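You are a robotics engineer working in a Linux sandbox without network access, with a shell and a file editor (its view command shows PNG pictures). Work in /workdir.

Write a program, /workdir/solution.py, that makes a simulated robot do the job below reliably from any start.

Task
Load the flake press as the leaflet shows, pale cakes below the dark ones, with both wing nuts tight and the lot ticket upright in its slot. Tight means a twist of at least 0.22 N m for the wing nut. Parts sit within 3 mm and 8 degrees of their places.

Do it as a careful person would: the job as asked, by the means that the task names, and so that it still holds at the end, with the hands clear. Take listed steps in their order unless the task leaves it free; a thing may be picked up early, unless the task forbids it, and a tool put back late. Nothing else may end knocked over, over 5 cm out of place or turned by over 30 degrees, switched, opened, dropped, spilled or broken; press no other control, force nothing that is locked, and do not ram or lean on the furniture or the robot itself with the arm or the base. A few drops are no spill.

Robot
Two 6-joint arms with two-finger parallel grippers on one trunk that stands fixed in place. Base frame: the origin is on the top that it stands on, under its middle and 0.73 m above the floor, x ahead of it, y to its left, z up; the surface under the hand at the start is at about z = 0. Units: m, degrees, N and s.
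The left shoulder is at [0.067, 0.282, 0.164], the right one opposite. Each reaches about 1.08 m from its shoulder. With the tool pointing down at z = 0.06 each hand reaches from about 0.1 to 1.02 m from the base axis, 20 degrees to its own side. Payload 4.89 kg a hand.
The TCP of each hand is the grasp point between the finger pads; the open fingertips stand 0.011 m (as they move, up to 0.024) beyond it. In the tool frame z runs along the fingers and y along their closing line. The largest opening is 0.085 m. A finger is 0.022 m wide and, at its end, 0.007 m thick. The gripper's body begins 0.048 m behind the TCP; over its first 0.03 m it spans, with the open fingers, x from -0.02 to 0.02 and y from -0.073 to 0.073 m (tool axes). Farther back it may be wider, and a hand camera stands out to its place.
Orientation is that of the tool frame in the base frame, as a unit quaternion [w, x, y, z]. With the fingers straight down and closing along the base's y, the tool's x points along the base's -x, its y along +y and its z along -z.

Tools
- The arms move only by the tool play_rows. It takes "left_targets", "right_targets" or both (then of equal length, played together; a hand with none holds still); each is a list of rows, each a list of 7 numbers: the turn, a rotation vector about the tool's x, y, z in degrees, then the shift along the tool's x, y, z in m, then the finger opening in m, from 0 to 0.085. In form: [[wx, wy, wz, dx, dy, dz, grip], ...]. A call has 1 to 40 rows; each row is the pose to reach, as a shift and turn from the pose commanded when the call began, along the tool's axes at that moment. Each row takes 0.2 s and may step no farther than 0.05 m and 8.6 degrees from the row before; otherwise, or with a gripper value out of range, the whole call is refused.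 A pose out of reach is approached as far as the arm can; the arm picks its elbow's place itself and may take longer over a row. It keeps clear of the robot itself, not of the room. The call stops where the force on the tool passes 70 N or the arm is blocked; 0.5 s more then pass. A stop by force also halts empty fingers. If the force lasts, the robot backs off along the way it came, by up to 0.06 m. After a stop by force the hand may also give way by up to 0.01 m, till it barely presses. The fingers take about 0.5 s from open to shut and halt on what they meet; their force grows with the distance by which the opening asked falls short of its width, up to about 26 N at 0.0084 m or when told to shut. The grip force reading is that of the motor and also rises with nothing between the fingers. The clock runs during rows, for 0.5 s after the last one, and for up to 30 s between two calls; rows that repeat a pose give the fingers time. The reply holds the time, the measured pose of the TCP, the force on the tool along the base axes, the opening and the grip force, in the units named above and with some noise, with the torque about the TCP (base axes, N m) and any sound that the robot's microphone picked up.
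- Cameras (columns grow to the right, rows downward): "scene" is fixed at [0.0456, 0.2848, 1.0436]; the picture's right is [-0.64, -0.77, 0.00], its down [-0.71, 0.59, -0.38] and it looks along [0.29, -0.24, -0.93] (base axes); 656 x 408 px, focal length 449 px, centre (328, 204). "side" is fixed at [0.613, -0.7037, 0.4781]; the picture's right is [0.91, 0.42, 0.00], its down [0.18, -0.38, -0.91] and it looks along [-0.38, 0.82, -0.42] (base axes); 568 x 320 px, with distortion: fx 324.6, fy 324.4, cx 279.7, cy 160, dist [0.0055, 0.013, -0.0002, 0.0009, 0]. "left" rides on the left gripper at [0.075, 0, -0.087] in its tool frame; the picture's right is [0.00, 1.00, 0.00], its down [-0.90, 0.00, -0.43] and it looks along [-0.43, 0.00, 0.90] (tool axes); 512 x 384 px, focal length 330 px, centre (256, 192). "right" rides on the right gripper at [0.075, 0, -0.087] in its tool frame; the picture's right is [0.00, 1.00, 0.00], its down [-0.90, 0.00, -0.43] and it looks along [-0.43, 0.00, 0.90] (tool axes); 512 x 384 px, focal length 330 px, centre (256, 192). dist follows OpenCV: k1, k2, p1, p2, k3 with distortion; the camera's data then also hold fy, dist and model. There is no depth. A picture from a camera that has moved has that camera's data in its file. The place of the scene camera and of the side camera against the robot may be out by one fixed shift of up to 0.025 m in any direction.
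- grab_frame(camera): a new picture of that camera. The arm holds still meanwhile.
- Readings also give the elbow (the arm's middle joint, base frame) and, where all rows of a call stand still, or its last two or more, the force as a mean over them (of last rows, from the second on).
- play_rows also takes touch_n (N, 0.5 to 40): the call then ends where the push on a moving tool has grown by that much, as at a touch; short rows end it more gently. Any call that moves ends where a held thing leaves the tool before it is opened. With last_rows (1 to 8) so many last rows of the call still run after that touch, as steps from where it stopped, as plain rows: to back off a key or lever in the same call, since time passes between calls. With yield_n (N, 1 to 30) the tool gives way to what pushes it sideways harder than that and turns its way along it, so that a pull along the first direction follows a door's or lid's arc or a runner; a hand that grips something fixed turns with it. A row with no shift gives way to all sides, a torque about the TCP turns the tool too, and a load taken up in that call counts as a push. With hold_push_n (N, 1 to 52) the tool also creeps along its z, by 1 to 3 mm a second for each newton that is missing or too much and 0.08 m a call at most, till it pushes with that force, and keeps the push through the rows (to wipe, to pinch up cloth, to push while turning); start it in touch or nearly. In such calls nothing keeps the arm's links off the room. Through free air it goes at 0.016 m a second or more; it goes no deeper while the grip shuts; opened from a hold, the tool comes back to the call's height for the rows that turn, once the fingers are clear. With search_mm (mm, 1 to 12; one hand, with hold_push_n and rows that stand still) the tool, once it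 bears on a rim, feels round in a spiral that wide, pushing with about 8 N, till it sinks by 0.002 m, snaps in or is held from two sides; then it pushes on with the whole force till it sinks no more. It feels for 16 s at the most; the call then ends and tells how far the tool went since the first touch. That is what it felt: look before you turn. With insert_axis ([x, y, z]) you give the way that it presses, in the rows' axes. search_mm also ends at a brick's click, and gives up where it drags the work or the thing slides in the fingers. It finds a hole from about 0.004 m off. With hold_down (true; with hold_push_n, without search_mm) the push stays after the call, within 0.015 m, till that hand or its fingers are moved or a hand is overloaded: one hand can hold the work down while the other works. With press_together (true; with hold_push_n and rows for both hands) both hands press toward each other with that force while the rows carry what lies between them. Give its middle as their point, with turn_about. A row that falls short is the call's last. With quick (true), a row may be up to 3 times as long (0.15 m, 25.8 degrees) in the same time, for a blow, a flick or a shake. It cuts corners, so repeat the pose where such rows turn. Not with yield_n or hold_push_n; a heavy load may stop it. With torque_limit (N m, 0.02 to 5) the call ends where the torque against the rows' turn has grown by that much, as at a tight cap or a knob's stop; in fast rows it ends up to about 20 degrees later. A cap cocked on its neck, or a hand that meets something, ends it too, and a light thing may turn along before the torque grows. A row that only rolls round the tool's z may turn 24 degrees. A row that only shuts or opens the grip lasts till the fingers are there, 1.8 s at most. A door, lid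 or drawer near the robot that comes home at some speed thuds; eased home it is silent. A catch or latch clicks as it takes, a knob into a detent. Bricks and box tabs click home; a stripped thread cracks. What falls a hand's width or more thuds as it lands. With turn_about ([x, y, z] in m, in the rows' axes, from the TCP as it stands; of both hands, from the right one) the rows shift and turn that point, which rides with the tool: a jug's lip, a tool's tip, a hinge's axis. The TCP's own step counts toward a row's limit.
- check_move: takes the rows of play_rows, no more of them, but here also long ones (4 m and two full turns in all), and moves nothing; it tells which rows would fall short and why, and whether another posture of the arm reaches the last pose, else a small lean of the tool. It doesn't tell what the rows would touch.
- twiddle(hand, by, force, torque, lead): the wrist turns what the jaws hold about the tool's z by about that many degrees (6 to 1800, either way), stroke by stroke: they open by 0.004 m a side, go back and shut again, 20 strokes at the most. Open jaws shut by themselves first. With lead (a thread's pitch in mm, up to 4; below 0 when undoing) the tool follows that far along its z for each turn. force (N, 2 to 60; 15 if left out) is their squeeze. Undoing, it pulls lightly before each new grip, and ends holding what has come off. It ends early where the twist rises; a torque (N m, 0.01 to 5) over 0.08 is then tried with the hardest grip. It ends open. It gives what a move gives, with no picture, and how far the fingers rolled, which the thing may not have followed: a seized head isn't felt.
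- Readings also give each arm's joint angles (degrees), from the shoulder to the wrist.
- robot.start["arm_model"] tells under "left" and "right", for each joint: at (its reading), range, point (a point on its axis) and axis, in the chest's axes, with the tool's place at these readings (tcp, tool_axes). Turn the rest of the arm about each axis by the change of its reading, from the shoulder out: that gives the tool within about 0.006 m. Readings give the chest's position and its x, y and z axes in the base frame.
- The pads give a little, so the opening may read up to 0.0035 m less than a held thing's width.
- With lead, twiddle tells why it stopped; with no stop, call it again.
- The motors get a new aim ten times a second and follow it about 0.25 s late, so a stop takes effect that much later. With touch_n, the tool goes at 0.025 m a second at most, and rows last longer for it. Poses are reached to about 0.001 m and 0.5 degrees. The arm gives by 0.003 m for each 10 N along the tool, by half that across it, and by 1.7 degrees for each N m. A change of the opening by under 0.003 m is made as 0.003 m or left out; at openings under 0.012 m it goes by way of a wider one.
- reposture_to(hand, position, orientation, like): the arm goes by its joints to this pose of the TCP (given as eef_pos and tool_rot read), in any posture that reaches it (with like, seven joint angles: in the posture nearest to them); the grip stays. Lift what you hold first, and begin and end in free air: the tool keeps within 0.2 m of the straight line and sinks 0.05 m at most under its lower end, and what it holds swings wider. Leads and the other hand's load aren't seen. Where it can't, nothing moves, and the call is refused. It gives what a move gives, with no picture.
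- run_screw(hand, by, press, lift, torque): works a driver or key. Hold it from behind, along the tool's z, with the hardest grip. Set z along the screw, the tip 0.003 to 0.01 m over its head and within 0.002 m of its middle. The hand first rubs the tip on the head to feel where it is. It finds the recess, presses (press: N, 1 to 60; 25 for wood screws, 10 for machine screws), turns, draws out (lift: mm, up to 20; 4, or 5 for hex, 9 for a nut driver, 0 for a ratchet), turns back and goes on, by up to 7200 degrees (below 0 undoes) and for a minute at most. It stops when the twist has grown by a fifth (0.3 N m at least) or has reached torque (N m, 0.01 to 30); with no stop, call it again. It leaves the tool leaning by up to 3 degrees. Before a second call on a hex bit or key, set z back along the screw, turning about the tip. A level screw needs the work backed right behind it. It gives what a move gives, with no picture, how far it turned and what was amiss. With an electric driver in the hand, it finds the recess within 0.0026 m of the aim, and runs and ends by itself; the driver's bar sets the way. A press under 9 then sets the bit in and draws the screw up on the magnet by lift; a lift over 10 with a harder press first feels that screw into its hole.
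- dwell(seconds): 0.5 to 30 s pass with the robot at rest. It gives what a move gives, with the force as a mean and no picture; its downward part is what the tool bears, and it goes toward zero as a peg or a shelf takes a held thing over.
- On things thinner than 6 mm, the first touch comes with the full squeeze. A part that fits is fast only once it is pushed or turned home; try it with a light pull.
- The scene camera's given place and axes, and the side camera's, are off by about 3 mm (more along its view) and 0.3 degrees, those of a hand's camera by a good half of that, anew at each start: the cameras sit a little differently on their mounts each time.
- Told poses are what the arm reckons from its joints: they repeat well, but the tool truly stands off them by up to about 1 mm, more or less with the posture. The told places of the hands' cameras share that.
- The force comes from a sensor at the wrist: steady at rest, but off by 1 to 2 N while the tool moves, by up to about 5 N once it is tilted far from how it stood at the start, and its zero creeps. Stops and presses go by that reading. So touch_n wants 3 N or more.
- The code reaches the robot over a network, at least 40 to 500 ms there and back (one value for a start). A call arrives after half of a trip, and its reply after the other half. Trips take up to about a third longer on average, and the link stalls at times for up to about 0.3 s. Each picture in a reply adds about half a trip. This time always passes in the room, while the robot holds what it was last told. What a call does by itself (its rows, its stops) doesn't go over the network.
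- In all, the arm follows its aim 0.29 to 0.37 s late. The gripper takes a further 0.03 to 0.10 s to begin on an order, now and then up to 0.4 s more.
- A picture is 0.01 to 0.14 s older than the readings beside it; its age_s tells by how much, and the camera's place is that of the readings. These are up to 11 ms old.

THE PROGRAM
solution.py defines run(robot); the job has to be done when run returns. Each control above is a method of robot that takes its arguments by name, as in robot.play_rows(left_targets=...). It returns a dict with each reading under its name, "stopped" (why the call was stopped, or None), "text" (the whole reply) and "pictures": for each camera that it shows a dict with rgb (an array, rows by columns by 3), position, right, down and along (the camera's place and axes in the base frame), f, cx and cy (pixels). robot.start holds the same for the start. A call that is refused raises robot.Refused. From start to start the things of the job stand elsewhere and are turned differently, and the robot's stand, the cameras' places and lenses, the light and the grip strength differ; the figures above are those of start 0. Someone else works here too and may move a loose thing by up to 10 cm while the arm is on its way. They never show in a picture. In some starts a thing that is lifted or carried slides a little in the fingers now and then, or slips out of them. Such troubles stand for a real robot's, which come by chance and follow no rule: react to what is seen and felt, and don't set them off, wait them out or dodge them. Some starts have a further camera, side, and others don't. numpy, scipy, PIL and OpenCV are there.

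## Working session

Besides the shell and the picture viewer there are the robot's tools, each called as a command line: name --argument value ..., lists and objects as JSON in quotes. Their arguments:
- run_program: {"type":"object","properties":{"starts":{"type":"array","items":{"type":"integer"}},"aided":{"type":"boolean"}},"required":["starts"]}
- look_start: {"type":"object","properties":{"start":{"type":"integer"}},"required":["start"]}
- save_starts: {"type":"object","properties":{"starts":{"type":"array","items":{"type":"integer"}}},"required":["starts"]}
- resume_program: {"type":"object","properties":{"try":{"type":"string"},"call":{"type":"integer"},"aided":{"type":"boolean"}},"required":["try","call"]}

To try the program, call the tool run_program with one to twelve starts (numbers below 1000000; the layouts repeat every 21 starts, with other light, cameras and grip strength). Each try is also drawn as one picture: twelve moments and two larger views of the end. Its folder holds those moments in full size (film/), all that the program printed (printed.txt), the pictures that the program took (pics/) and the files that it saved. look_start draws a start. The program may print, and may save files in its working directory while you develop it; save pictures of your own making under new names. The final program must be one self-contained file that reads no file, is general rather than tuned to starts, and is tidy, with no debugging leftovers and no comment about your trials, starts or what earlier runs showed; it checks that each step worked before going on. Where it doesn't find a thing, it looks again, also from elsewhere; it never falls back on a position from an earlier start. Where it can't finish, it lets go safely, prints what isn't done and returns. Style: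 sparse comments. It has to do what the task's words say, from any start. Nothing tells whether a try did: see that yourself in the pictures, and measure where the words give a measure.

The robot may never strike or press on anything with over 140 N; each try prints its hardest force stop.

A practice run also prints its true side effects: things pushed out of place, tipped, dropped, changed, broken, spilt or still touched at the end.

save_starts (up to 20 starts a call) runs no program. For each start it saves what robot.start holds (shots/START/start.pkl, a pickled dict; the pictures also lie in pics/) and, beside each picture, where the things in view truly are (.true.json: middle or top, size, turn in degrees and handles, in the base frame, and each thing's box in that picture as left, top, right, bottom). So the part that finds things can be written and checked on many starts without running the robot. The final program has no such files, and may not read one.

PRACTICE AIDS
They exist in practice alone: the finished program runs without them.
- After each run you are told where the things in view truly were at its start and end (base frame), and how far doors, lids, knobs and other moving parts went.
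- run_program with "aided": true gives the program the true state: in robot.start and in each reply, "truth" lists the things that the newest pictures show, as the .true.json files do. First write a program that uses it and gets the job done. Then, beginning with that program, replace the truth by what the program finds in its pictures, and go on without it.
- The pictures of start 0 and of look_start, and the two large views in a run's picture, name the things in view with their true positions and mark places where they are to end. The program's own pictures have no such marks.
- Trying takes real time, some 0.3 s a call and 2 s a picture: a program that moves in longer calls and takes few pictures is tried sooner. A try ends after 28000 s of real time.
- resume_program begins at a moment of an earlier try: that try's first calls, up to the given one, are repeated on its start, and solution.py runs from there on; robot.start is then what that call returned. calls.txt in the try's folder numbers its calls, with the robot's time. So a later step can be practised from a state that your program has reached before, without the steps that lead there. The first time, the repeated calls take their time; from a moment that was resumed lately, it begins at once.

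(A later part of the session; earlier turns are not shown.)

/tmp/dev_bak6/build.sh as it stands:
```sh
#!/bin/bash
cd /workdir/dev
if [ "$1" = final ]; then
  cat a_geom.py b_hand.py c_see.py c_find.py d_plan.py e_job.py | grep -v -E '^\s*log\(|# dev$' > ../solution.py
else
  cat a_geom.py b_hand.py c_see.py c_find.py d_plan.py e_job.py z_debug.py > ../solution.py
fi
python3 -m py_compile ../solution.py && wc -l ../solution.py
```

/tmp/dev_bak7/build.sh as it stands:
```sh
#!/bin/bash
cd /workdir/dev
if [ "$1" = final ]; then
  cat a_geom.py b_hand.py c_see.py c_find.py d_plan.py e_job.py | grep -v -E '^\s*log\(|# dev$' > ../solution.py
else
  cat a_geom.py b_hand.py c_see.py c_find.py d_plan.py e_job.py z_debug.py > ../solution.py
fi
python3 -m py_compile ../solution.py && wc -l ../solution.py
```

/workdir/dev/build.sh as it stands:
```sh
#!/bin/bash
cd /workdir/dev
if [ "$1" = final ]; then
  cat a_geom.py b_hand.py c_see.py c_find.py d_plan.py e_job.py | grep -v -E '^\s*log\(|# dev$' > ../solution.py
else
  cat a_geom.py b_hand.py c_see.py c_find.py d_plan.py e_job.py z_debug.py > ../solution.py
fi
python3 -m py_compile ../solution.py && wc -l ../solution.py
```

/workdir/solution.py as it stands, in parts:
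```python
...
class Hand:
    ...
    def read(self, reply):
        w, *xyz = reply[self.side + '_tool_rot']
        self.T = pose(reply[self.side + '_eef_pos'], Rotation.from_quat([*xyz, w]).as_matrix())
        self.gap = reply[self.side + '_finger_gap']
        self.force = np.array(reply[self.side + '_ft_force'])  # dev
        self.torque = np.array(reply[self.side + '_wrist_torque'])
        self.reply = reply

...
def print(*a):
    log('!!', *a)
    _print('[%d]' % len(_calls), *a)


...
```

View /tmp/m.png

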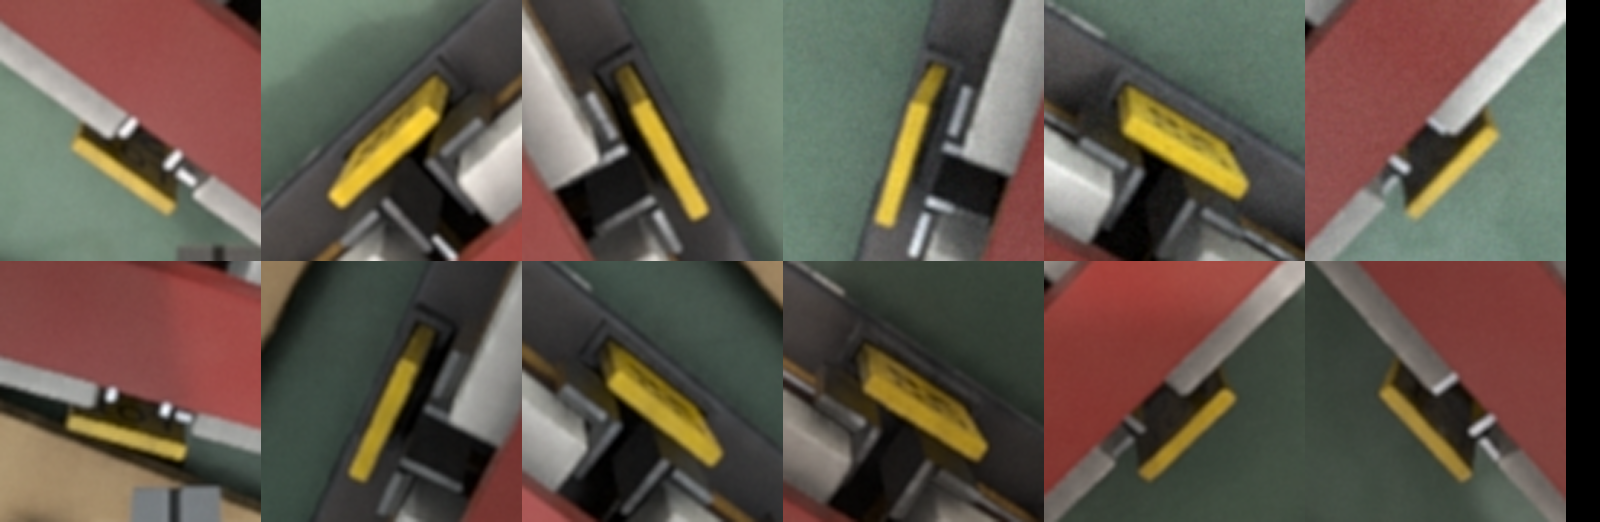

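```bash
cd /workdir/dev && ./build.sh final && cd .. && grep -n -E "log\(|# dev|open\(|pickle|traceback|truth|print\(" solution.py; echo ---; grep -n "#" solution.py | cut -c1-170; awk 'length>135' solution.py | wc -l; python3 - <<'E'
import ast,re
src=open('/workdir/solution.py').read()
t=ast.parse(src)
names=[n.name for n in ast.walk(t) if isinstance(n,(ast.FunctionDef,ast.ClassDef))]
names+=[x.id for n in t.body if isinstance(n,ast.Assign) for tg in n.targets for x in ast.walk(tg) if isinstance(x,ast.Name)]
print([n for n in set(names) if len(re.findall(r'\b'+n+r'\b',src))<2])
for f in ast.walk(t):
    if isinstance(f,ast.FunctionDef):
        st={x.id for x in ast.walk(f) if isinstance(x,ast.Name) and isinstance(x.ctx,ast.Store)}
        ld={x.id for x in ast.walk(f) if isinstance(x,ast.Name) and isinstance(x.ctx,ast.Load)}
        if st-ld-{'_'}: print(f.name, st-ld)
E
md5sum solution.py
```

```text
1606 ../solution.py
472:        light = np.log(self.rgb + 4)
1571:            print(f'Setback: {trouble}.')
1606:    print('Not done: ' + ', '.join(job.undone()) if job.undone() else 'The press is loaded.')
---
21:# ---------------------------------------------------------------- poses
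89:# ---------------------------------------------------------------- shapes, drawn in mm
177:    'parting plate': Shape([np.vstack([box((-25, 25), (-25, 25), [2.5]), brick(34, 34, 5)])]),  # only its top shows
188:# ---------------------------------------------------------------- the arms
420:# ---------------------------------------------------------------- seeing
657:# ---------------------------------------------------------------- finding things
891:# ---------------------------------------------------------------- planning
895:DEPTHS = {  # how far below a part's middle the fingertips go, best first, in mm
900:LOWEST_TIPS = {'pale cake': 25, 'lot ticket': GUIDE_TOP + 1.5}  # any lower, and the fingers would come down on the guides
901:AS_IT_LAY = 200  # the cost of setting a part down without standing it up
954:        if not part.upright and part.kind == 'wing nut' and width > 0.03:  # by its wing tips
962:            square = square @ shift(x=0.018)  # brings one of its holes under the camera
969:            aside = pointed * (0.01 if from_behind else 0.008) * min(1, abs(pitch) / 30)  # the pads' lower corners grip
1111:# ---------------------------------------------------------------- the job
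1119:THREAD, RUN_DOWN = 2230, 1980  # degrees from a stud's top to the nut's seat, and how many of them run free
1121:MOST_SETBACKS, MOST_MOVES = 12, 60  # without progress
1122:UNMEASURABLE = ValueError, IndexError, ArithmeticError, cv2.error  # from a picture that shows too little
1136:    # what is where
1256:    # taking a part
1263:            return None  # it is time to shift it some other way
1330:        if part.kind == 'wing nut' and not part.upright:  # its wing tips are barely off the ground
1353:            return True  # it shows only its edge
1355:        across = 0.001 if thought.kind in ON_STUD else 1  # one picture doesn't tell a small part's distance
1371:    # putting it in
1428:        home = np.clip(rim - 0.003, 0.0015, 0.012)  # a part that has slid in the fingers lands early
1435:            if above > rim - 0.003 or kind in STACK[4:] and above > home:  # a stud's thread ends in a step
1468:    # the wing nuts
1542:    # the whole
1
[]
3980821226137c1ebb81fe18fd134b8a  solution.py
```

run_program --starts '[1008,1009,1010,1011,1012,1013,1014,1015,1016,1017,1018,1019]' --aided false

```text
start 1008: the program ran to its end; ended at 1605 s after 849 calls; force stops 0; side effects: none; picture: runs/044_start1008/film.png
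truly, at the start (base frame, m): press bed middle [0.279, 0.089, 0.065], turned -25.0 degrees; pale leaf cake middle [0.233, 0.4, 0.019], turned -95.0 degrees; dark leaf cake middle [0.315, 0.4, 0.019], turned -95.0 degrees; parting plate middle [0.312, -0.085, 0.023], turned -90.0 degrees; follower block middle [0.412, 0.4, 0.025], turned 1.0 degrees; die spring middle [0.236, 0.253, 0.024], turned 7.0 degrees; pale leaf cake middle [0.196, 0.327, 0.018], turned 27.0 degrees; dark leaf cake middle [0.315, 0.315, 0.019], turned -85.0 degrees; parting plate middle [0.312, -0.17, 0.023], turned -90.0 degrees; follower block middle [0.419, 0.24, 0.025], turned 105.0 degrees; die spring middle [0.32, 0.222, 0.024], turned -129.0 degrees; yoke bar middle [0.422, -0.193, 0.017], turned 109.0 degrees; lot ticket middle [0.315, -0.235, 0.036], turned 180.0 degrees; wing nut middle [0.233, -0.09, 0.022], turned 90.0 degrees; wing nut middle [0.177, -0.186, 0.007], turned 88.0 degrees; flake press leaflet middle [0.587, 0.046, 0.133], turned -91.0 degrees
truly, at the end (base frame, m): press bed middle [0.278, 0.089, 0.065], turned -24.0 degrees; pale leaf cake middle [0.246, 0.103, 0.026], turned -114.0 degrees; dark leaf cake middle [0.31, 0.074, 0.047], turned -115.0 degrees; parting plate middle [0.245, 0.104, 0.036], turned -114.0 degrees; follower block middle [0.312, 0.073, 0.069], turned -24.0 degrees; die spring middle [0.36, 0.051, 0.108], turned -27.0 degrees; pale leaf cake middle [0.311, 0.073, 0.026], turned -115.0 degrees; dark leaf cake middle [0.246, 0.103, 0.047], turned -114.0 degrees; parting plate middle [0.311, 0.075, 0.036], turned 156.0 degrees; follower block middle [0.246, 0.104, 0.069], turned 155.0 degrees; die spring middle [0.198, 0.125, 0.108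], turned -157.0 degrees; yoke bar middle [0.278, 0.089, 0.089], turned 156.0 degrees; lot ticket middle [0.263, 0.054, 0.043], turned 156.0 degrees; wing nut middle [0.359, 0.052, 0.131], turned 155.0 degrees; wing nut middle [0.197, 0.125, 0.131], turned -22.0 degrees; filter flannel middle [0.428, -0.402, 0.018], its own corners [[0.413, -0.408, 0.001], [0.348, -0.49, 0.01], [0.378, -0.489, 0.041], [0.559, -0.347, 0.001]], 27% lying open
Setback: the follower block has slipped out of the fingers.
The press is loaded.

start 1009: the program ran to its end; ended at 1186 s after 731 calls; force stops 0; side effects: none; picture: runs/044_start1009/film.png
truly, at the start (base frame, m): press bed middle [0.315, -0.027, 0.065], turned -14.0 degrees; pale leaf cake middle [0.196, 0.306, 0.018], turned -69.0 degrees; dark leaf cake middle [0.202, 0.139, 0.019], turned -130.0 degrees; parting plate middle [0.312, -0.185, 0.023], turned -90.0 degrees; follower block middle [0.44, 0.241, 0.023], turned -56.0 degrees; die spring middle [0.299, 0.13, 0.024], turned -152.0 degrees; pale leaf cake middle [0.352, 0.31, 0.019], turned -102.0 degrees; dark leaf cake middle [0.315, 0.215, 0.019], turned -85.0 degrees; parting plate middle [0.312, -0.27, 0.023], turned -90.0 degrees; follower block middle [0.424, 0.151, 0.025], turned -61.0 degrees; die spring middle [0.224, 0.213, 0.024], turned 79.0 degrees; yoke bar middle [0.4, -0.25, 0.017], turned -90.0 degrees; lot ticket middle [0.315, -0.335, 0.036], turned 180.0 degrees; wing nut middle [0.266, -0.343, 0.022], turned -17.0 degrees; wing nut middle [0.225, -0.192, 0.022], turned -91.0 degrees; flake press leaflet middle [0.604, 0.054, 0.133], turned -90.0 degrees
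truly, at the end (base frame, m): press bed middle [0.314, -0.029, 0.065], turned -14.0 degrees; pale leaf cake middle [0.35, -0.038, 0.026], turned 166.0 degrees; dark leaf cake middle [0.279, -0.02, 0.047], turned -104.0 degrees; parting plate middle [0.28, -0.021, 0.036], turned -104.0 degrees; follower block middle [0.35, -0.038, 0.069], turned -104.0 degrees; die spring middle [0.401, -0.05, 0.108], turned -169.0 degrees; pale leaf cake middle [0.279, -0.02, 0.026], turned -104.0 degrees; dark leaf cake middle [0.349, -0.038, 0.047], turned -104.0 degrees; parting plate middle [0.35, -0.038, 0.036], turned 166.0 degrees; follower block middle [0.279, -0.021, 0.069], turned -13.0 degrees; die spring middle [0.228, -0.008, 0.108], turned 53.0 degrees; yoke bar middle [0.315, -0.029, 0.089], turned 166.0 degrees; lot ticket middle [0.305, -0.066, 0.043], turned 166.0 degrees; wing nut middle [0.401, -0.05, 0.131], turned 172.0 degrees; wing nut middle [0.228, -0.008, 0.131], turned -68.0 degrees; filter flannel middle [0.425, -0.503, 0.02], its own corners [[0.413, -0.508, 0.001], [0.348, -0.59, 0.01], [0.378, -0.591, 0.041], [0.547, -0.441, 0.001]], 26% lying open
The press is loaded.

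start 1010: the program ran to its end; ended at 1301 s after 736 calls; force stops 0; side effects: none; picture: runs/044_start1010/film.png
truly, at the start (base frame, m): press bed middle [0.335, -0.021, 0.065], turned 32.0 degrees; pale leaf cake middle [0.233, 0.319, 0.019], turned 114.0 degrees; dark leaf cake middle [0.315, 0.3, 0.019], turned -95.0 degrees; parting plate middle [0.312, -0.185, 0.023], turned -90.0 degrees; follower block middle [0.397, 0.3, 0.025], turned -90.0 degrees; die spring middle [0.22, 0.122, 0.024], turned -151.0 degrees; pale leaf cake middle [0.222, 0.218, 0.019], turned -118.0 degrees; dark leaf cake middle [0.315, 0.215, 0.019], turned -85.0 degrees; parting plate middle [0.312, -0.27, 0.023], turned -90.0 degrees; follower block middle [0.428, 0.223, 0.025], turned 167.0 degrees; die spring middle [0.386, 0.133, 0.024], turned 3.0 degrees; yoke bar middle [0.4, -0.25, 0.017], turned -90.0 degrees; lot ticket middle [0.315, -0.335, 0.036], turned 180.0 degrees; wing nut middle [0.21, -0.205, 0.022], turned 175.0 degrees; wing nut middle [0.215, -0.249, 0.022], turned 54.0 degrees; flake press leaflet middle [0.61, -0.024, 0.133], turned -92.0 degrees
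truly, at the end (base frame, m): press bed middle [0.336, -0.022, 0.065], turned 31.0 degrees; pale leaf cake middle [0.306, -0.041, 0.026], turned -149.0 degrees; dark leaf cake middle [0.367, -0.003, 0.047], turned -59.0 degrees; parting plate middle [0.306, -0.041, 0.036], turned -59.0 degrees; follower block middle [0.367, -0.004, 0.069], turned -149.0 degrees; die spring middle [0.26, -0.067, 0.108], turned -171.0 degrees; pale leaf cake middle [0.368, -0.004, 0.026], turned 121.0 degrees; dark leaf cake middle [0.306, -0.04, 0.047], turned -59.0 degrees; parting plate middle [0.368, -0.004, 0.036], turned -149.0 degrees; follower block middle [0.306, -0.041, 0.069], turned -149.0 degrees; die spring middle [0.413, 0.023, 0.108], turned 2.0 degrees; yoke bar middle [0.337, -0.022, 0.089], turned -149.0 degrees; lot ticket middle [0.356, -0.054, 0.043], turned -149.0 degrees; wing nut middle [0.412, 0.023, 0.131], turned -23.0 degrees; wing nut middle [0.26, -0.068, 0.131], turned 97.0 degrees; filter flannel middle [0.425, -0.503, 0.02], its own corners [[0.413, -0.508, 0.001], [0.348, -0.59, 0.01], [0.378, -0.591, 0.041], [0.548, -0.441, 0.001]], 26% lying open
The press is loaded.

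start 1011: the program ran to its end; ended at 1355 s after 788 calls; force stops 0; side effects: none; picture: runs/044_start1011/film.png
truly, at the start (base frame, m): press bed middle [0.275, -0.016, 0.065], turned 157.0 degrees; pale leaf cake middle [0.205, 0.318, 0.019], turned -15.0 degrees; dark leaf cake middle [0.315, 0.3, 0.019], turned -95.0 degrees; parting plate middle [0.312, -0.185, 0.023], turned -90.0 degrees; follower block middle [0.397, 0.3, 0.025], turned -90.0 degrees; die spring middle [0.326, 0.152, 0.024], turned 75.0 degrees; pale leaf cake middle [0.202, 0.164, 0.019], turned 135.0 degrees; dark leaf cake middle [0.315, 0.215, 0.019], turned -85.0 degrees; parting plate middle [0.312, -0.27, 0.023], turned -90.0 degrees; follower block middle [0.397, 0.215, 0.025], turned -90.0 degrees; die spring middle [0.217, 0.231, 0.024], turned 151.0 degrees; yoke bar middle [0.4, -0.25, 0.017], turned -90.0 degrees; lot ticket middle [0.315, -0.335, 0.036], turned 180.0 degrees; wing nut middle [0.233, -0.19, 0.022], turned 90.0 degrees; wing nut middle [0.237, -0.322, 0.022], turned -39.0 degrees; flake press leaflet middle [0.594, 0.049, 0.133], turned -85.0 degrees
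truly, at the end (base frame, m): press bed middle [0.274, -0.017, 0.065], turned 157.0 degrees; pale leaf cake middle [0.24, -0.003, 0.026], turned -23.0 degrees; dark leaf cake middle [0.308, -0.031, 0.047], turned -113.0 degrees; parting plate middle [0.242, -0.002, 0.036], turned -113.0 degrees; follower block middle [0.241, -0.004, 0.069], turned -113.0 degrees; die spring middle [0.192, 0.017, 0.108], turned 52.0 degrees; pale leaf cake middle [0.307, -0.032, 0.026], turned -23.0 degrees; dark leaf cake middle [0.241, -0.003, 0.047], turned -113.0 degrees; parting plate middle [0.307, -0.03, 0.036], turned 157.0 degrees; follower block middle [0.308, -0.031, 0.069], turned -113.0 degrees; die spring middle [0.356, -0.052, 0.108], turned 125.0 degrees; yoke bar middle [0.274, -0.017, 0.089], turned 157.0 degrees; lot ticket middle [0.289, 0.018, 0.043], turned 157.0 degrees; wing nut middle [0.192, 0.018, 0.131], turned -152.0 degrees; wing nut middle [0.356, -0.051, 0.131], turned 72.0 degrees; filter flannel middle [0.425, -0.503, 0.02], its own corners [[0.413, -0.508, 0.001], [0.348, -0.59, 0.01], [0.378, -0.591, 0.041], [0.547, -0.441, 0.001]], 26% lying open
Setback: the follower block has been moved.
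The press is loaded.

start 1012: the program ran to its end; ended at 1368 s after 798 calls; force stops 0; side effects: none; picture: runs/044_start1012/film.png
truly, at the start (base frame, m): press bed middle [0.357, 0.109, 0.065], turned 176.0 degrees; pale leaf cake middle [0.316, 0.304, 0.019], turned -18.0 degrees; dark leaf cake middle [0.336, 0.4, 0.019], turned 130.0 degrees; parting plate middle [0.312, -0.085, 0.023], turned -90.0 degrees; follower block middle [0.428, 0.392, 0.025], turned -11.0 degrees; die spring middle [0.399, 0.244, 0.024], turned -144.0 degrees; pale leaf cake middle [0.204, 0.22, 0.019], turned 148.0 degrees; dark leaf cake middle [0.228, 0.311, 0.019], turned 22.0 degrees; parting plate middle [0.312, -0.17, 0.023], turned -90.0 degrees; follower block middle [0.397, 0.315, 0.025], turned -90.0 degrees; die spring middle [0.326, 0.187, 0.009], turned -179.0 degrees; yoke bar middle [0.428, -0.177, 0.017], turned 87.0 degrees; lot ticket middle [0.315, -0.235, 0.036], turned -180.0 degrees; wing nut middle [0.255, -0.106, 0.022], turned -98.0 degrees; wing nut middle [0.374, -0.238, 0.022], turned 52.0 degrees; flake press leaflet middle [0.583, 0.082, 0.133], turned -91.0 degrees
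truly, at the end (base frame, m): press bed middle [0.357, 0.109, 0.065], turned 176.0 degrees; pale leaf cake middle [0.321, 0.112, 0.026], turned -4.0 degrees; dark leaf cake middle [0.393, 0.107, 0.047], turned 86.0 degrees; parting plate middle [0.321, 0.112, 0.036], turned -94.0 degrees; follower block middle [0.394, 0.107, 0.069], turned -4.0 degrees; die spring middle [0.269, 0.114, 0.107], turned -175.0 degrees; pale leaf cake middle [0.393, 0.107, 0.026], turned 86.0 degrees; dark leaf cake middle [0.322, 0.111, 0.047], turned 86.0 degrees; parting plate middle [0.393, 0.107, 0.036], turned 176.0 degrees; follower block middle [0.322, 0.111, 0.069], turned -94.0 degrees; die spring middle [0.446, 0.103, 0.108], turned -140.0 degrees; yoke bar middle [0.357, 0.109, 0.089], turned -3.0 degrees; lot ticket middle [0.36, 0.147, 0.043], turned 176.0 degrees; wing nut middle [0.446, 0.103, 0.132], turned 19.0 degrees; wing nut middle [0.268, 0.115, 0.131], turned 50.0 degrees; filter flannel middle [0.425, -0.403, 0.02], its own corners [[0.413, -0.408, 0.001], [0.348, -0.49, 0.01], [0.378, -0.491, 0.041], [0.548, -0.341, 0.001]], 26% lying open
Setback: the wing nut has been moved.
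The press is loaded.

start 1013: the program ran to its end; ended at 1423 s after 800 calls; force stops 0; side effects: none; picture: runs/044_start1013/film.png
truly, at the start (base frame, m): press bed middle [0.263, -0.002, 0.065], turned -26.0 degrees; pale leaf cake middle [0.219, 0.334, 0.019], turned -150.0 degrees; dark leaf cake middle [0.312, 0.311, 0.019], turned -94.0 degrees; parting plate middle [0.312, -0.185, 0.023], turned -90.0 degrees; follower block middle [0.422, 0.307, 0.025], turned -159.0 degrees; die spring middle [0.227, 0.152, 0.024], turned 155.0 degrees; pale leaf cake middle [0.236, 0.259, 0.019], turned -2.0 degrees; dark leaf cake middle [0.313, 0.226, 0.019], turned -84.0 degrees; parting plate middle [0.312, -0.27, 0.023], turned -90.0 degrees; follower block middle [0.319, 0.151, 0.025], turned 126.0 degrees; die spring middle [0.392, 0.165, 0.024], turned 12.0 degrees; yoke bar middle [0.436, -0.193, 0.015], turned 98.0 degrees; lot ticket middle [0.315, -0.335, 0.036], turned 180.0 degrees; wing nut middle [0.23, -0.308, 0.022], turned 125.0 degrees; wing nut middle [0.219, -0.25, 0.022], turned 18.0 degrees; flake press leaflet middle [0.607, -0.027, 0.133], turned -93.0 degrees
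truly, at the end (base frame, m): press bed middle [0.262, -0.003, 0.065], turned -26.0 degrees; pale leaf cake middle [0.231, 0.013, 0.026], turned -117.0 degrees; dark leaf cake middle [0.295, -0.02, 0.047], turned -116.0 degrees; parting plate middle [0.231, 0.012, 0.036], turned -116.0 degrees; follower block middle [0.295, -0.02, 0.069], turned 154.0 degrees; die spring middle [0.184, 0.036, 0.108], turned 129.0 degrees; pale leaf cake middle [0.295, -0.02, 0.026], turned 154.0 degrees; dark leaf cake middle [0.231, 0.012, 0.047], turned -27.0 degrees; parting plate middle [0.295, -0.02, 0.036], turned 154.0 degrees; follower block middle [0.23, 0.012, 0.069], turned 153.0 degrees; die spring middle [0.343, -0.043, 0.108], turned -17.0 degrees; yoke bar middle [0.263, -0.004, 0.089], turned 154.0 degrees; lot ticket middle [0.246, -0.037, 0.043], turned 154.0 degrees; wing nut middle [0.342, -0.043, 0.131], turned -5.0 degrees; wing nut middle [0.182, 0.036, 0.131], turned 124.0 degrees; filter flannel middle [0.425, -0.503, 0.02], its own corners [[0.413, -0.508, 0.001], [0.348, -0.59, 0.01], [0.378, -0.591, 0.041], [0.547, -0.441, 0.001]], 26% lying open
Setback: the pale cake is not where it was seen.
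The press is loaded.

start 1014: the program ran to its end; ended at 1725 s after 850 calls; force stops 0; side effects: none; picture: runs/044_start1014/film.png
truly, at the start (base frame, m): press bed middle [0.338, -0.063, 0.065], turned -90.0 degrees; pale leaf cake middle [0.218, 0.241, 0.019], turned 0.0 degrees; dark leaf cake middle [0.315, 0.25, 0.019], turned -95.0 degrees; parting plate middle [0.312, -0.235, 0.023], turned -90.0 degrees; follower block middle [0.441, 0.24, 0.022], turned 103.0 degrees; die spring middle [0.282, 0.069, 0.024], turned 80.0 degrees; pale leaf cake middle [0.234, 0.146, 0.019], turned 110.0 degrees; dark leaf cake middle [0.328, 0.176, 0.019], turned -57.0 degrees; parting plate middle [0.312, -0.32, 0.023], turned -90.0 degrees; follower block middle [0.422, 0.117, 0.025], turned -144.0 degrees; die spring middle [0.334, 0.093, 0.024], turned 26.0 degrees; yoke bar middle [0.4, -0.3, 0.017], turned -90.0 degrees; lot ticket middle [0.315, -0.385, 0.036], turned 180.0 degrees; wing nut middle [0.203, -0.385, 0.022], turned 66.0 degrees; wing nut middle [0.171, -0.313, 0.007], turned -87.0 degrees; flake press leaflet middle [0.585, -0.094, 0.133], turned -91.0 degrees
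truly, at the end (base frame, m): press bed middle [0.337, -0.063, 0.065], turned -90.0 degrees; pale leaf cake middle [0.337, -0.028, 0.026], turned -90.0 degrees; dark leaf cake middle [0.336, -0.028, 0.047], turned -180.0 degrees; parting plate middle [0.337, -0.099, 0.036], turned 0.0 degrees; follower block middle [0.338, -0.1, 0.069], turned 0.0 degrees; die spring middle [0.338, -0.153, 0.108], turned 81.0 degrees; pale leaf cake middle [0.337, -0.1, 0.026], turned -90.0 degrees; dark leaf cake middle [0.337, -0.1, 0.047], turned -90.0 degrees; parting plate middle [0.336, -0.027, 0.036], turned 90.0 degrees; follower block middle [0.337, -0.027, 0.069], turned -180.0 degrees; die spring middle [0.337, 0.025, 0.108], turned 19.0 degrees; yoke bar middle [0.338, -0.064, 0.089], turned 90.0 degrees; lot ticket middle [0.299, -0.063, 0.043], turned -90.0 degrees; wing nut middle [0.337, 0.026, 0.131], turned -10.0 degrees; wing nut middle [0.337, -0.152, 0.131], turned 91.0 degrees; filter flannel middle [0.425, -0.553, 0.02], its own corners [[0.413, -0.558, 0.001], [0.348, -0.64, 0.01], [0.378, -0.641, 0.041], [0.547, -0.491, 0.001]], 26% lying open
Setback: the dark cake has been moved.
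The press is loaded.

start 1015: the program ran to its end; ended at 1379 s after 827 calls; force stops 0; side effects: none; picture: runs/044_start1015/film.png
truly, at the start (base frame, m): press bed middle [0.327, 0.074, 0.065], turned 20.0 degrees; pale leaf cake middle [0.205, 0.394, 0.019], turned -30.0 degrees; dark leaf cake middle [0.3, 0.38, 0.019], turned 158.0 degrees; parting plate middle [0.312, -0.085, 0.023], turned -90.0 degrees; follower block middle [0.415, 0.37, 0.025], turned -58.0 degrees; die spring middle [0.244, 0.187, 0.009], turned 0.0 degrees; pale leaf cake middle [0.206, 0.276, 0.019], turned -12.0 degrees; dark leaf cake middle [0.338, 0.273, 0.019], turned -88.0 degrees; parting plate middle [0.312, -0.17, 0.023], turned -90.0 degrees; follower block middle [0.444, 0.212, 0.021], turned 0.0 degrees; die spring middle [0.285, 0.264, 0.024], turned -21.0 degrees; yoke bar middle [0.4, -0.15, 0.017], turned -90.0 degrees; lot ticket middle [0.315, -0.235, 0.036], turned 180.0 degrees; wing nut middle [0.217, -0.086, 0.022], turned -130.0 degrees; wing nut middle [0.254, -0.242, 0.022], turned -89.0 degrees; flake press leaflet middle [0.595, 0.057, 0.133], turned -87.0 degrees
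truly, at the end (base frame, m): press bed middle [0.327, 0.073, 0.065], turned 20.0 degrees; pale leaf cake middle [0.361, 0.085, 0.026], turned -70.0 degrees; dark leaf cake middle [0.361, 0.086, 0.047], turned 110.0 degrees; parting plate middle [0.293, 0.061, 0.036], turned -70.0 degrees; follower block middle [0.361, 0.086, 0.069], turned -70.0 degrees; die spring middle [0.244, 0.042, 0.108], turned 175.0 degrees; pale leaf cake middle [0.293, 0.061, 0.026], turned 20.0 degrees; dark leaf cake middle [0.293, 0.06, 0.047], turned -70.0 degrees; parting plate middle [0.361, 0.085, 0.036], turned -160.0 degrees; follower block middle [0.293, 0.06, 0.069], turned 20.0 degrees; die spring middle [0.41, 0.105, 0.108], turned -36.0 degrees; yoke bar middle [0.327, 0.073, 0.089], turned -160.0 degrees; lot ticket middle [0.34, 0.038, 0.043], turned -160.0 degrees; wing nut middle [0.41, 0.104, 0.131], turned 6.0 degrees; wing nut middle [0.243, 0.043, 0.131], turned 161.0 degrees; filter flannel middle [0.425, -0.403, 0.02], its own corners [[0.413, -0.408, 0.001], [0.348, -0.49, 0.01], [0.378, -0.491, 0.041], [0.548, -0.341, 0.001]], 26% lying open
Setback: the pale cake has been moved.
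The press is loaded.

start 1016: the program ran to its end; ended at 1541 s after 862 calls; force stops 1, the hardest at 70 N; side effects: none; picture: runs/044_start1016/film.png
truly, at the start (base frame, m): press bed middle [0.284, 0.095, 0.065], turned 173.0 degrees; pale leaf cake middle [0.226, 0.404, 0.019], turned -93.0 degrees; dark leaf cake middle [0.308, 0.408, 0.019], turned -93.0 degrees; parting plate middle [0.312, -0.071, 0.023], turned -88.0 degrees; follower block middle [0.386, 0.429, 0.025], turned -52.0 degrees; die spring middle [0.342, 0.27, 0.024], turned -81.0 degrees; pale leaf cake middle [0.192, 0.276, 0.018], turned 153.0 degrees; dark leaf cake middle [0.312, 0.323, 0.019], turned -83.0 degrees; parting plate middle [0.314, -0.156, 0.023], turned -88.0 degrees; follower block middle [0.441, 0.265, 0.022], turned 92.0 degrees; die spring middle [0.367, 0.31, 0.024], turned 35.0 degrees; yoke bar middle [0.402, -0.133, 0.017], turned -88.0 degrees; lot ticket middle [0.319, -0.22, 0.036], turned -178.0 degrees; wing nut middle [0.259, -0.043, 0.022], turned 78.0 degrees; wing nut middle [0.177, -0.175, 0.007], turned -86.0 degrees; flake press leaflet middle [0.58, 0.088, 0.133], turned -91.0 degrees
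truly, at the end (base frame, m): press bed middle [0.283, 0.095, 0.065], turned 172.0 degrees; pale leaf cake middle [0.248, 0.099, 0.026], turned -98.0 degrees; dark leaf cake middle [0.32, 0.089, 0.047], turned -98.0 degrees; parting plate middle [0.247, 0.1, 0.036], turned -98.0 degrees; follower block middle [0.247, 0.099, 0.069], turned 173.0 degrees; die spring middle [0.372, 0.082, 0.108], turned -122.0 degrees; pale leaf cake middle [0.319, 0.089, 0.026], turned -8.0 degrees; dark leaf cake middle [0.248, 0.099, 0.047], turned -98.0 degrees; parting plate middle [0.318, 0.09, 0.036], turned 172.0 degrees; follower block middle [0.319, 0.09, 0.069], turned 83.0 degrees; die spring middle [0.195, 0.106, 0.108], turned -31.0 degrees; yoke bar middle [0.283, 0.095, 0.089], turned 172.0 degrees; lot ticket middle [0.288, 0.132, 0.043], turned 172.0 degrees; wing nut middle [0.195, 0.106, 0.131], turned -137.0 degrees; wing nut middle [0.372, 0.083, 0.131], turned 74.0 degrees; filter flannel middle [0.425, -0.403, 0.019], its own corners [[0.413, -0.408, 0.001], [0.348, -0.49, 0.01], [0.378, -0.491, 0.041], [0.549, -0.342, 0.001]], 26% lying open
Setback: the follower block has slipped out of the fingers.
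The press is loaded.

start 1017: the program ran to its end; ended at 1360 s after 817 calls; force stops 1, the hardest at 70 N; side effects: none; picture: runs/044_start1017/film.png
truly, at the start (base frame, m): press bed middle [0.303, 0.059, 0.065], turned -159.0 degrees; pale leaf cake middle [0.216, 0.39, 0.019], turned -27.0 degrees; dark leaf cake middle [0.208, 0.228, 0.019], turned 46.0 degrees; parting plate middle [0.312, -0.085, 0.023], turned -90.0 degrees; follower block middle [0.305, 0.34, 0.025], turned -170.0 degrees; die spring middle [0.401, 0.269, 0.024], turned 57.0 degrees; pale leaf cake middle [0.233, 0.315, 0.019], turned -85.0 degrees; dark leaf cake middle [0.331, 0.246, 0.019], turned -125.0 degrees; parting plate middle [0.312, -0.17, 0.023], turned -90.0 degrees; follower block middle [0.412, 0.213, 0.025], turned 8.0 degrees; die spring middle [0.29, 0.411, 0.024], turned -145.0 degrees; yoke bar middle [0.4, -0.15, 0.017], turned -90.0 degrees; lot ticket middle [0.315, -0.235, 0.036], turned 180.0 degrees; wing nut middle [0.18, -0.172, 0.009], turned -91.0 degrees; wing nut middle [0.258, -0.205, 0.022], turned -79.0 degrees; flake press leaflet middle [0.586, 0.041, 0.133], turned -90.0 degrees
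truly, at the end (base frame, m): press bed middle [0.303, 0.058, 0.065], turned -159.0 degrees; pale leaf cake middle [0.27, 0.044, 0.026], turned 21.0 degrees; dark leaf cake middle [0.269, 0.044, 0.047], turned 111.0 degrees; parting plate middle [0.269, 0.045, 0.036], turned -69.0 degrees; follower block middle [0.27, 0.045, 0.069], turned -159.0 degrees; die spring middle [0.386, 0.09, 0.108], turned 34.0 degrees; pale leaf cake middle [0.337, 0.071, 0.026], turned 111.0 degrees; dark leaf cake middle [0.337, 0.07, 0.047], turned -69.0 degrees; parting plate middle [0.337, 0.071, 0.036], turned -159.0 degrees; follower block middle [0.337, 0.071, 0.069], turned 111.0 degrees; die spring middle [0.22, 0.026, 0.108], turned 125.0 degrees; yoke bar middle [0.303, 0.058, 0.089], turned -159.0 degrees; lot ticket middle [0.289, 0.093, 0.043], turned -159.0 degrees; wing nut middle [0.386, 0.09, 0.131], turned 109.0 degrees; wing nut middle [0.22, 0.026, 0.131], turned 32.0 degrees; filter flannel middle [0.425, -0.403, 0.02], its own corners [[0.413, -0.408, 0.001], [0.348, -0.49, 0.01], [0.378, -0.491, 0.041], [0.548, -0.341, 0.001]], 26% lying open
Setback: the wing nut has slipped out of the fingers.
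The press is loaded.

start 1018: the program ran to its end; ended at 1588 s after 780 calls; force stops 0; side effects: none; picture: runs/044_start1018/film.png
truly, at the start (base frame, m): press bed middle [0.288, -0.028, 0.065], turned 19.0 degrees; pale leaf cake middle [0.215, 0.316, 0.019], turned 152.0 degrees; dark leaf cake middle [0.306, 0.308, 0.019], turned -89.0 degrees; parting plate middle [0.308, -0.179, 0.023], turned -88.0 degrees; follower block middle [0.383, 0.342, 0.025], turned 74.0 degrees; die spring middle [0.328, 0.171, 0.024], turned 31.0 degrees; pale leaf cake middle [0.211, 0.155, 0.019], turned 50.0 degrees; dark leaf cake middle [0.314, 0.224, 0.019], turned -79.0 degrees; parting plate middle [0.311, -0.264, 0.023], turned -88.0 degrees; follower block middle [0.425, 0.25, 0.025], turned 161.0 degrees; die spring middle [0.413, 0.162, 0.024], turned -155.0 degrees; yoke bar middle [0.398, -0.241, 0.017], turned -88.0 degrees; lot ticket middle [0.317, -0.329, 0.036], turned -178.0 degrees; wing nut middle [0.238, -0.21, 0.022], turned -130.0 degrees; wing nut middle [0.234, -0.321, 0.022], turned -51.0 degrees; flake press leaflet middle [0.584, -0.083, 0.133], turned -88.0 degrees
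truly, at the end (base frame, m): press bed middle [0.287, -0.028, 0.065], turned 19.0 degrees; pale leaf cake middle [0.254, -0.04, 0.026], turned -161.0 degrees; dark leaf cake middle [0.322, -0.017, 0.047], turned -71.0 degrees; parting plate middle [0.254, -0.04, 0.036], turned -71.0 degrees; follower block middle [0.321, -0.016, 0.069], turned 109.0 degrees; die spring middle [0.371, 0.001, 0.108], turned 19.0 degrees; pale leaf cake middle [0.321, -0.016, 0.026], turned -71.0 degrees; dark leaf cake middle [0.253, -0.04, 0.047], turned 19.0 degrees; parting plate middle [0.322, -0.016, 0.036], turned -162.0 degrees; follower block middle [0.253, -0.039, 0.069], turned -161.0 degrees; die spring middle [0.203, -0.057, 0.108], turned 174.0 degrees; yoke bar middle [0.288, -0.027, 0.089], turned 19.0 degrees; lot ticket middle [0.299, -0.064, 0.043], turned -161.0 degrees; wing nut middle [0.371, 0.001, 0.131], turned -5.0 degrees; wing nut middle [0.203, -0.057, 0.131], turned 109.0 degrees; filter flannel middle [0.425, -0.503, 0.02], its own corners [[0.413, -0.508, 0.001], [0.348, -0.59, 0.01], [0.378, -0.591, 0.041], [0.547, -0.441, 0.001]], 26% lying open
Setback: the yoke bar has slipped out of the fingers.
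The press is loaded.

start 1019: the program ran to its end; ended at 1216 s after 748 calls; force stops 0; side effects: none; picture: runs/044_start1019/film.png
truly, at the start (base frame, m): press bed middle [0.273, -0.006, 0.065], turned -160.0 degrees; pale leaf cake middle [0.202, 0.296, 0.019], turned -33.0 degrees; dark leaf cake middle [0.315, 0.3, 0.019], turned -95.0 degrees; parting plate middle [0.319, -0.183, 0.023], turned -93.0 degrees; follower block middle [0.397, 0.3, 0.025], turned -90.0 degrees; die spring middle [0.427, 0.127, 0.024], turned -127.0 degrees; pale leaf cake middle [0.203, 0.135, 0.019], turned -67.0 degrees; dark leaf cake middle [0.285, 0.21, 0.019], turned 88.0 degrees; parting plate middle [0.314, -0.268, 0.023], turned -93.0 degrees; follower block middle [0.393, 0.187, 0.025], turned -67.0 degrees; die spring middle [0.333, 0.153, 0.024], turned -31.0 degrees; yoke bar middle [0.403, -0.253, 0.017], turned -93.0 degrees; lot ticket middle [0.314, -0.333, 0.036], turned 177.0 degrees; wing nut middle [0.24, -0.184, 0.022], turned 87.0 degrees; wing nut middle [0.229, -0.26, 0.022], turned 73.0 degrees; flake press leaflet middle [0.584, -0.028, 0.133], turned -87.0 degrees
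truly, at the end (base frame, m): press bed middle [0.274, -0.007, 0.065], turned -160.0 degrees; pale leaf cake middle [0.241, -0.019, 0.026], turned 20.0 degrees; dark leaf cake middle [0.308, 0.005, 0.047], turned -71.0 degrees; parting plate middle [0.241, -0.019, 0.036], turned -70.0 degrees; follower block middle [0.309, 0.005, 0.069], turned -70.0 degrees; die spring middle [0.191, -0.036, 0.107], turned -163.0 degrees; pale leaf cake middle [0.308, 0.005, 0.026], turned -161.0 degrees; dark leaf cake middle [0.24, -0.02, 0.047], turned 110.0 degrees; parting plate middle [0.309, 0.005, 0.036], turned -160.0 degrees; follower block middle [0.24, -0.019, 0.069], turned -70.0 degrees; die spring middle [0.358, 0.022, 0.108], turned -52.0 degrees; yoke bar middle [0.274, -0.007, 0.089], turned -160.0 degrees; lot ticket middle [0.261, 0.028, 0.043], turned -160.0 degrees; wing nut middle [0.358, 0.023, 0.131], turned -175.0 degrees; wing nut middle [0.19, -0.037, 0.131], turned 83.0 degrees; filter flannel middle [0.425, -0.503, 0.02], its own corners [[0.413, -0.508, 0.001], [0.348, -0.59, 0.01], [0.378, -0.591, 0.041], [0.548, -0.441, 0.001]], 26% lying open
Setback: the wing nut has been moved.
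The press is loaded.
```

```bash
cd /workdir/runs; ls 044_start1016; cut -d' ' -f4- 044_start1016/calls.txt | sort | uniq -c | sort -rn | head; ls 044_start1016/pics | wc -l; ls 044_start1016/pics | head -5;  ls 044_start1016/film 044_start1017/film
```

```text
calls.txt
film
film.png
pics
printed.txt
solution.py
    558 play_rows
    152 grab_frame
    152 check_move
312
000_left.json
000_left.png
000_right.json
000_right.png
000_scene.json
044_start1016/film:
00_0s.png
01_65s.png
02_115s.png
03_183s.png
04_258s.png
05_360s.png
06_497s.png
07_710s.png
08_925s.png
09_1139s.png
10_1332s.png
11_1541s.png

044_start1017/film:
00_0s.png
01_63s.png
02_109s.png
03_158s.png
04_228s.png
05_328s.png
06_454s.png
07_627s.png
08_862s.png
09_1008s.png
10_1179s.png
11_1360s.png
```

```bash
cd /workdir/dev && cp ../solution.py /tmp/final_v1.py && ./build.sh
```

```text
1728 ../solution.py
```

run_program --starts '[1016,1017]' --aided false

```text
start 1016: the program ran to its end; ended at 1541 s after 858 calls; force stops 0; side effects: none; picture: runs/045_start1016/film.png
truly, at the start (base frame, m): press bed middle [0.284, 0.095, 0.065], turned 173.0 degrees; pale leaf cake middle [0.226, 0.404, 0.019], turned -93.0 degrees; dark leaf cake middle [0.308, 0.408, 0.019], turned -93.0 degrees; parting plate middle [0.312, -0.071, 0.023], turned -88.0 degrees; follower block middle [0.386, 0.429, 0.025], turned -52.0 degrees; die spring middle [0.342, 0.27, 0.024], turned -81.0 degrees; pale leaf cake middle [0.192, 0.276, 0.018], turned 153.0 degrees; dark leaf cake middle [0.312, 0.323, 0.019], turned -83.0 degrees; parting plate middle [0.314, -0.156, 0.023], turned -88.0 degrees; follower block middle [0.441, 0.265, 0.022], turned 92.0 degrees; die spring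 middle [0.367, 0.31, 0.024], turned 35.0 degrees; yoke bar middle [0.402, -0.133, 0.017], turned -88.0 degrees; lot ticket middle [0.319, -0.22, 0.036], turned -178.0 degrees; wing nut middle [0.259, -0.043, 0.022], turned 78.0 degrees; wing nut middle [0.177, -0.175, 0.007], turned -86.0 degrees; flake press leaflet middle [0.58, 0.088, 0.133], turned -91.0 degrees
truly, at the end (base frame, m): press bed middle [0.283, 0.094, 0.065], turned 172.0 degrees; pale leaf cake middle [0.247, 0.098, 0.026], turned -98.0 degrees; dark leaf cake middle [0.319, 0.089, 0.047], turned -97.0 degrees; parting plate middle [0.247, 0.099, 0.036], turned -98.0 degrees; follower block middle [0.318, 0.089, 0.069], turned -97.0 degrees; die spring middle [0.372, 0.082, 0.108], turned -117.0 degrees; pale leaf cake middle [0.318, 0.09, 0.026], turned -8.0 degrees; dark leaf cake middle [0.247, 0.099, 0.047], turned -97.0 degrees; parting plate middle [0.318, 0.089, 0.036], turned 172.0 degrees; follower block middle [0.247, 0.098, 0.069], turned 83.0 degrees; die spring middle [0.195, 0.105, 0.107], turned -9.0 degrees; yoke bar middle [0.282, 0.094, 0.089], turned 173.0 degrees; lot ticket middle [0.288, 0.132, 0.043], turned 172.0 degrees; wing nut middle [0.195, 0.106, 0.131], turned 97.0 degrees; wing nut middle [0.371, 0.083, 0.131], turned -176.0 degrees; filter flannel middle [0.429, -0.403, 0.019], its own corners [[0.413, -0.408, 0.001], [0.348, -0.49, 0.01], [0.378, -0.49, 0.041], [0.549, -0.342, 0.001]], 26% lying open
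[302] Setback: the follower block has slipped out of the fingers.
[858] The press is loaded.

start 1017: the program ran to its end; ended at 1364 s after 820 calls; force stops 1, the hardest at 70 N; side effects: none; picture: runs/045_start1017/film.png
truly, at the start (base frame, m): press bed middle [0.303, 0.059, 0.065], turned -159.0 degrees; pale leaf cake middle [0.216, 0.39, 0.019], turned -27.0 degrees; dark leaf cake middle [0.208, 0.228, 0.019], turned 46.0 degrees; parting plate middle [0.312, -0.085, 0.023], turned -90.0 degrees; follower block middle [0.305, 0.34, 0.025], turned -170.0 degrees; die spring middle [0.401, 0.269, 0.024], turned 57.0 degrees; pale leaf cake middle [0.233, 0.315, 0.019], turned -85.0 degrees; dark leaf cake middle [0.331, 0.246, 0.019], turned -125.0 degrees; parting plate middle [0.312, -0.17, 0.023], turned -90.0 degrees; follower block middle [0.412, 0.213, 0.025], turned 8.0 degrees; die spring middle [0.29, 0.411, 0.024], turned -145.0 degrees; yoke bar middle [0.4, -0.15, 0.017], turned -90.0 degrees; lot ticket middle [0.315, -0.235, 0.036], turned 180.0 degrees; wing nut middle [0.18, -0.172, 0.009], turned -91.0 degrees; wing nut middle [0.258, -0.205, 0.022], turned -79.0 degrees; flake press leaflet middle [0.586, 0.041, 0.133], turned -90.0 degrees
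truly, at the end (base frame, m): press bed middle [0.303, 0.058, 0.065], turned -159.0 degrees; pale leaf cake middle [0.269, 0.045, 0.026], turned 21.0 degrees; dark leaf cake middle [0.269, 0.044, 0.047], turned 111.0 degrees; parting plate middle [0.27, 0.045, 0.036], turned -69.0 degrees; follower block middle [0.27, 0.044, 0.069], turned -159.0 degrees; die spring middle [0.386, 0.09, 0.108], turned 43.0 degrees; pale leaf cake middle [0.338, 0.071, 0.026], turned 111.0 degrees; dark leaf cake middle [0.338, 0.07, 0.047], turned -69.0 degrees; parting plate middle [0.338, 0.07, 0.036], turned -159.0 degrees; follower block middle [0.337, 0.07, 0.069], turned 111.0 degrees; die spring middle [0.221, 0.025, 0.108], turned 121.0 degrees; yoke bar middle [0.304, 0.058, 0.089], turned -159.0 degrees; lot ticket middle [0.29, 0.092, 0.043], turned -160.0 degrees; wing nut middle [0.386, 0.089, 0.131], turned 90.0 degrees; wing nut middle [0.22, 0.026, 0.131], turned 30.0 degrees; filter flannel middle [0.425, -0.403, 0.02], its own corners [[0.413, -0.408, 0.001], [0.348, -0.49, 0.01], [0.378, -0.491, 0.041], [0.548, -0.341, 0.001]], 26% lying open
[500] Setback: the fingers missed the wing nut.
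[820] The press is loaded.
```

```bash
cd /workdir/runs; for r in 045_*; do echo "== $r"; grep -n -B8 -A4 -E "STOP.*(force|blocked)" $r/log.txt | cut -c1-230; done
```

```text
== 045_start1016
== 045_start1017
147-[434]   lowered 0.4345 3.138 [0.6, 0.3, 0.1] [0.5, 0.0]
148-[437]   thread 303.6 0.1534 0.1534
149-[480]   run down 1980 <[220.9, 26.4, 149.6] yaw -159.7 tilt 179.7> [0.0, 0.0, 0.0]
150-[483] == wing nut None
151-[492]   inspect 3 <[180.0, -172.3, 8.9] yaw -91.9 tilt 90.6> 0.8799
152-[492]   grasp 36.83 <[174.3, -172.1, 23.7] yaw 178.3 tilt 180.0> 0.03877
153-[496]   pre-grasp [0.2, 0.0, 0.0] 0.4163 0.8358
154-[498]   ground [0.2, 0.3, 3.5] [0.9, 0.1, 0.8]
155:[500]   STOP stopped in row 2 (right hand): the force on the tool passed its limit at 70 N (the readings are from after the stop); the commanded pose is now the measured one
156-[500]   gripped 0.0084 5.2 [0.0, 0.5, 0.6]
157-[500] !! Setback: the fingers missed the wing nut.
158-[526] press left 3 <[303.2, 57.8, 0.0] yaw -158.5 tilt 0.0> 0.6431 [0.4, -1.1, 1.7, 0.1, 0.0, 0.0]
159-[526] survey ((wing nut <[194.1, -177.2, 8.8] yaw -22.8 tilt 129.2> 0.471) (lot ticket <[316.0, -235.4, 36.0] yaw 179.7 tilt 0.0> 0.9399))
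```

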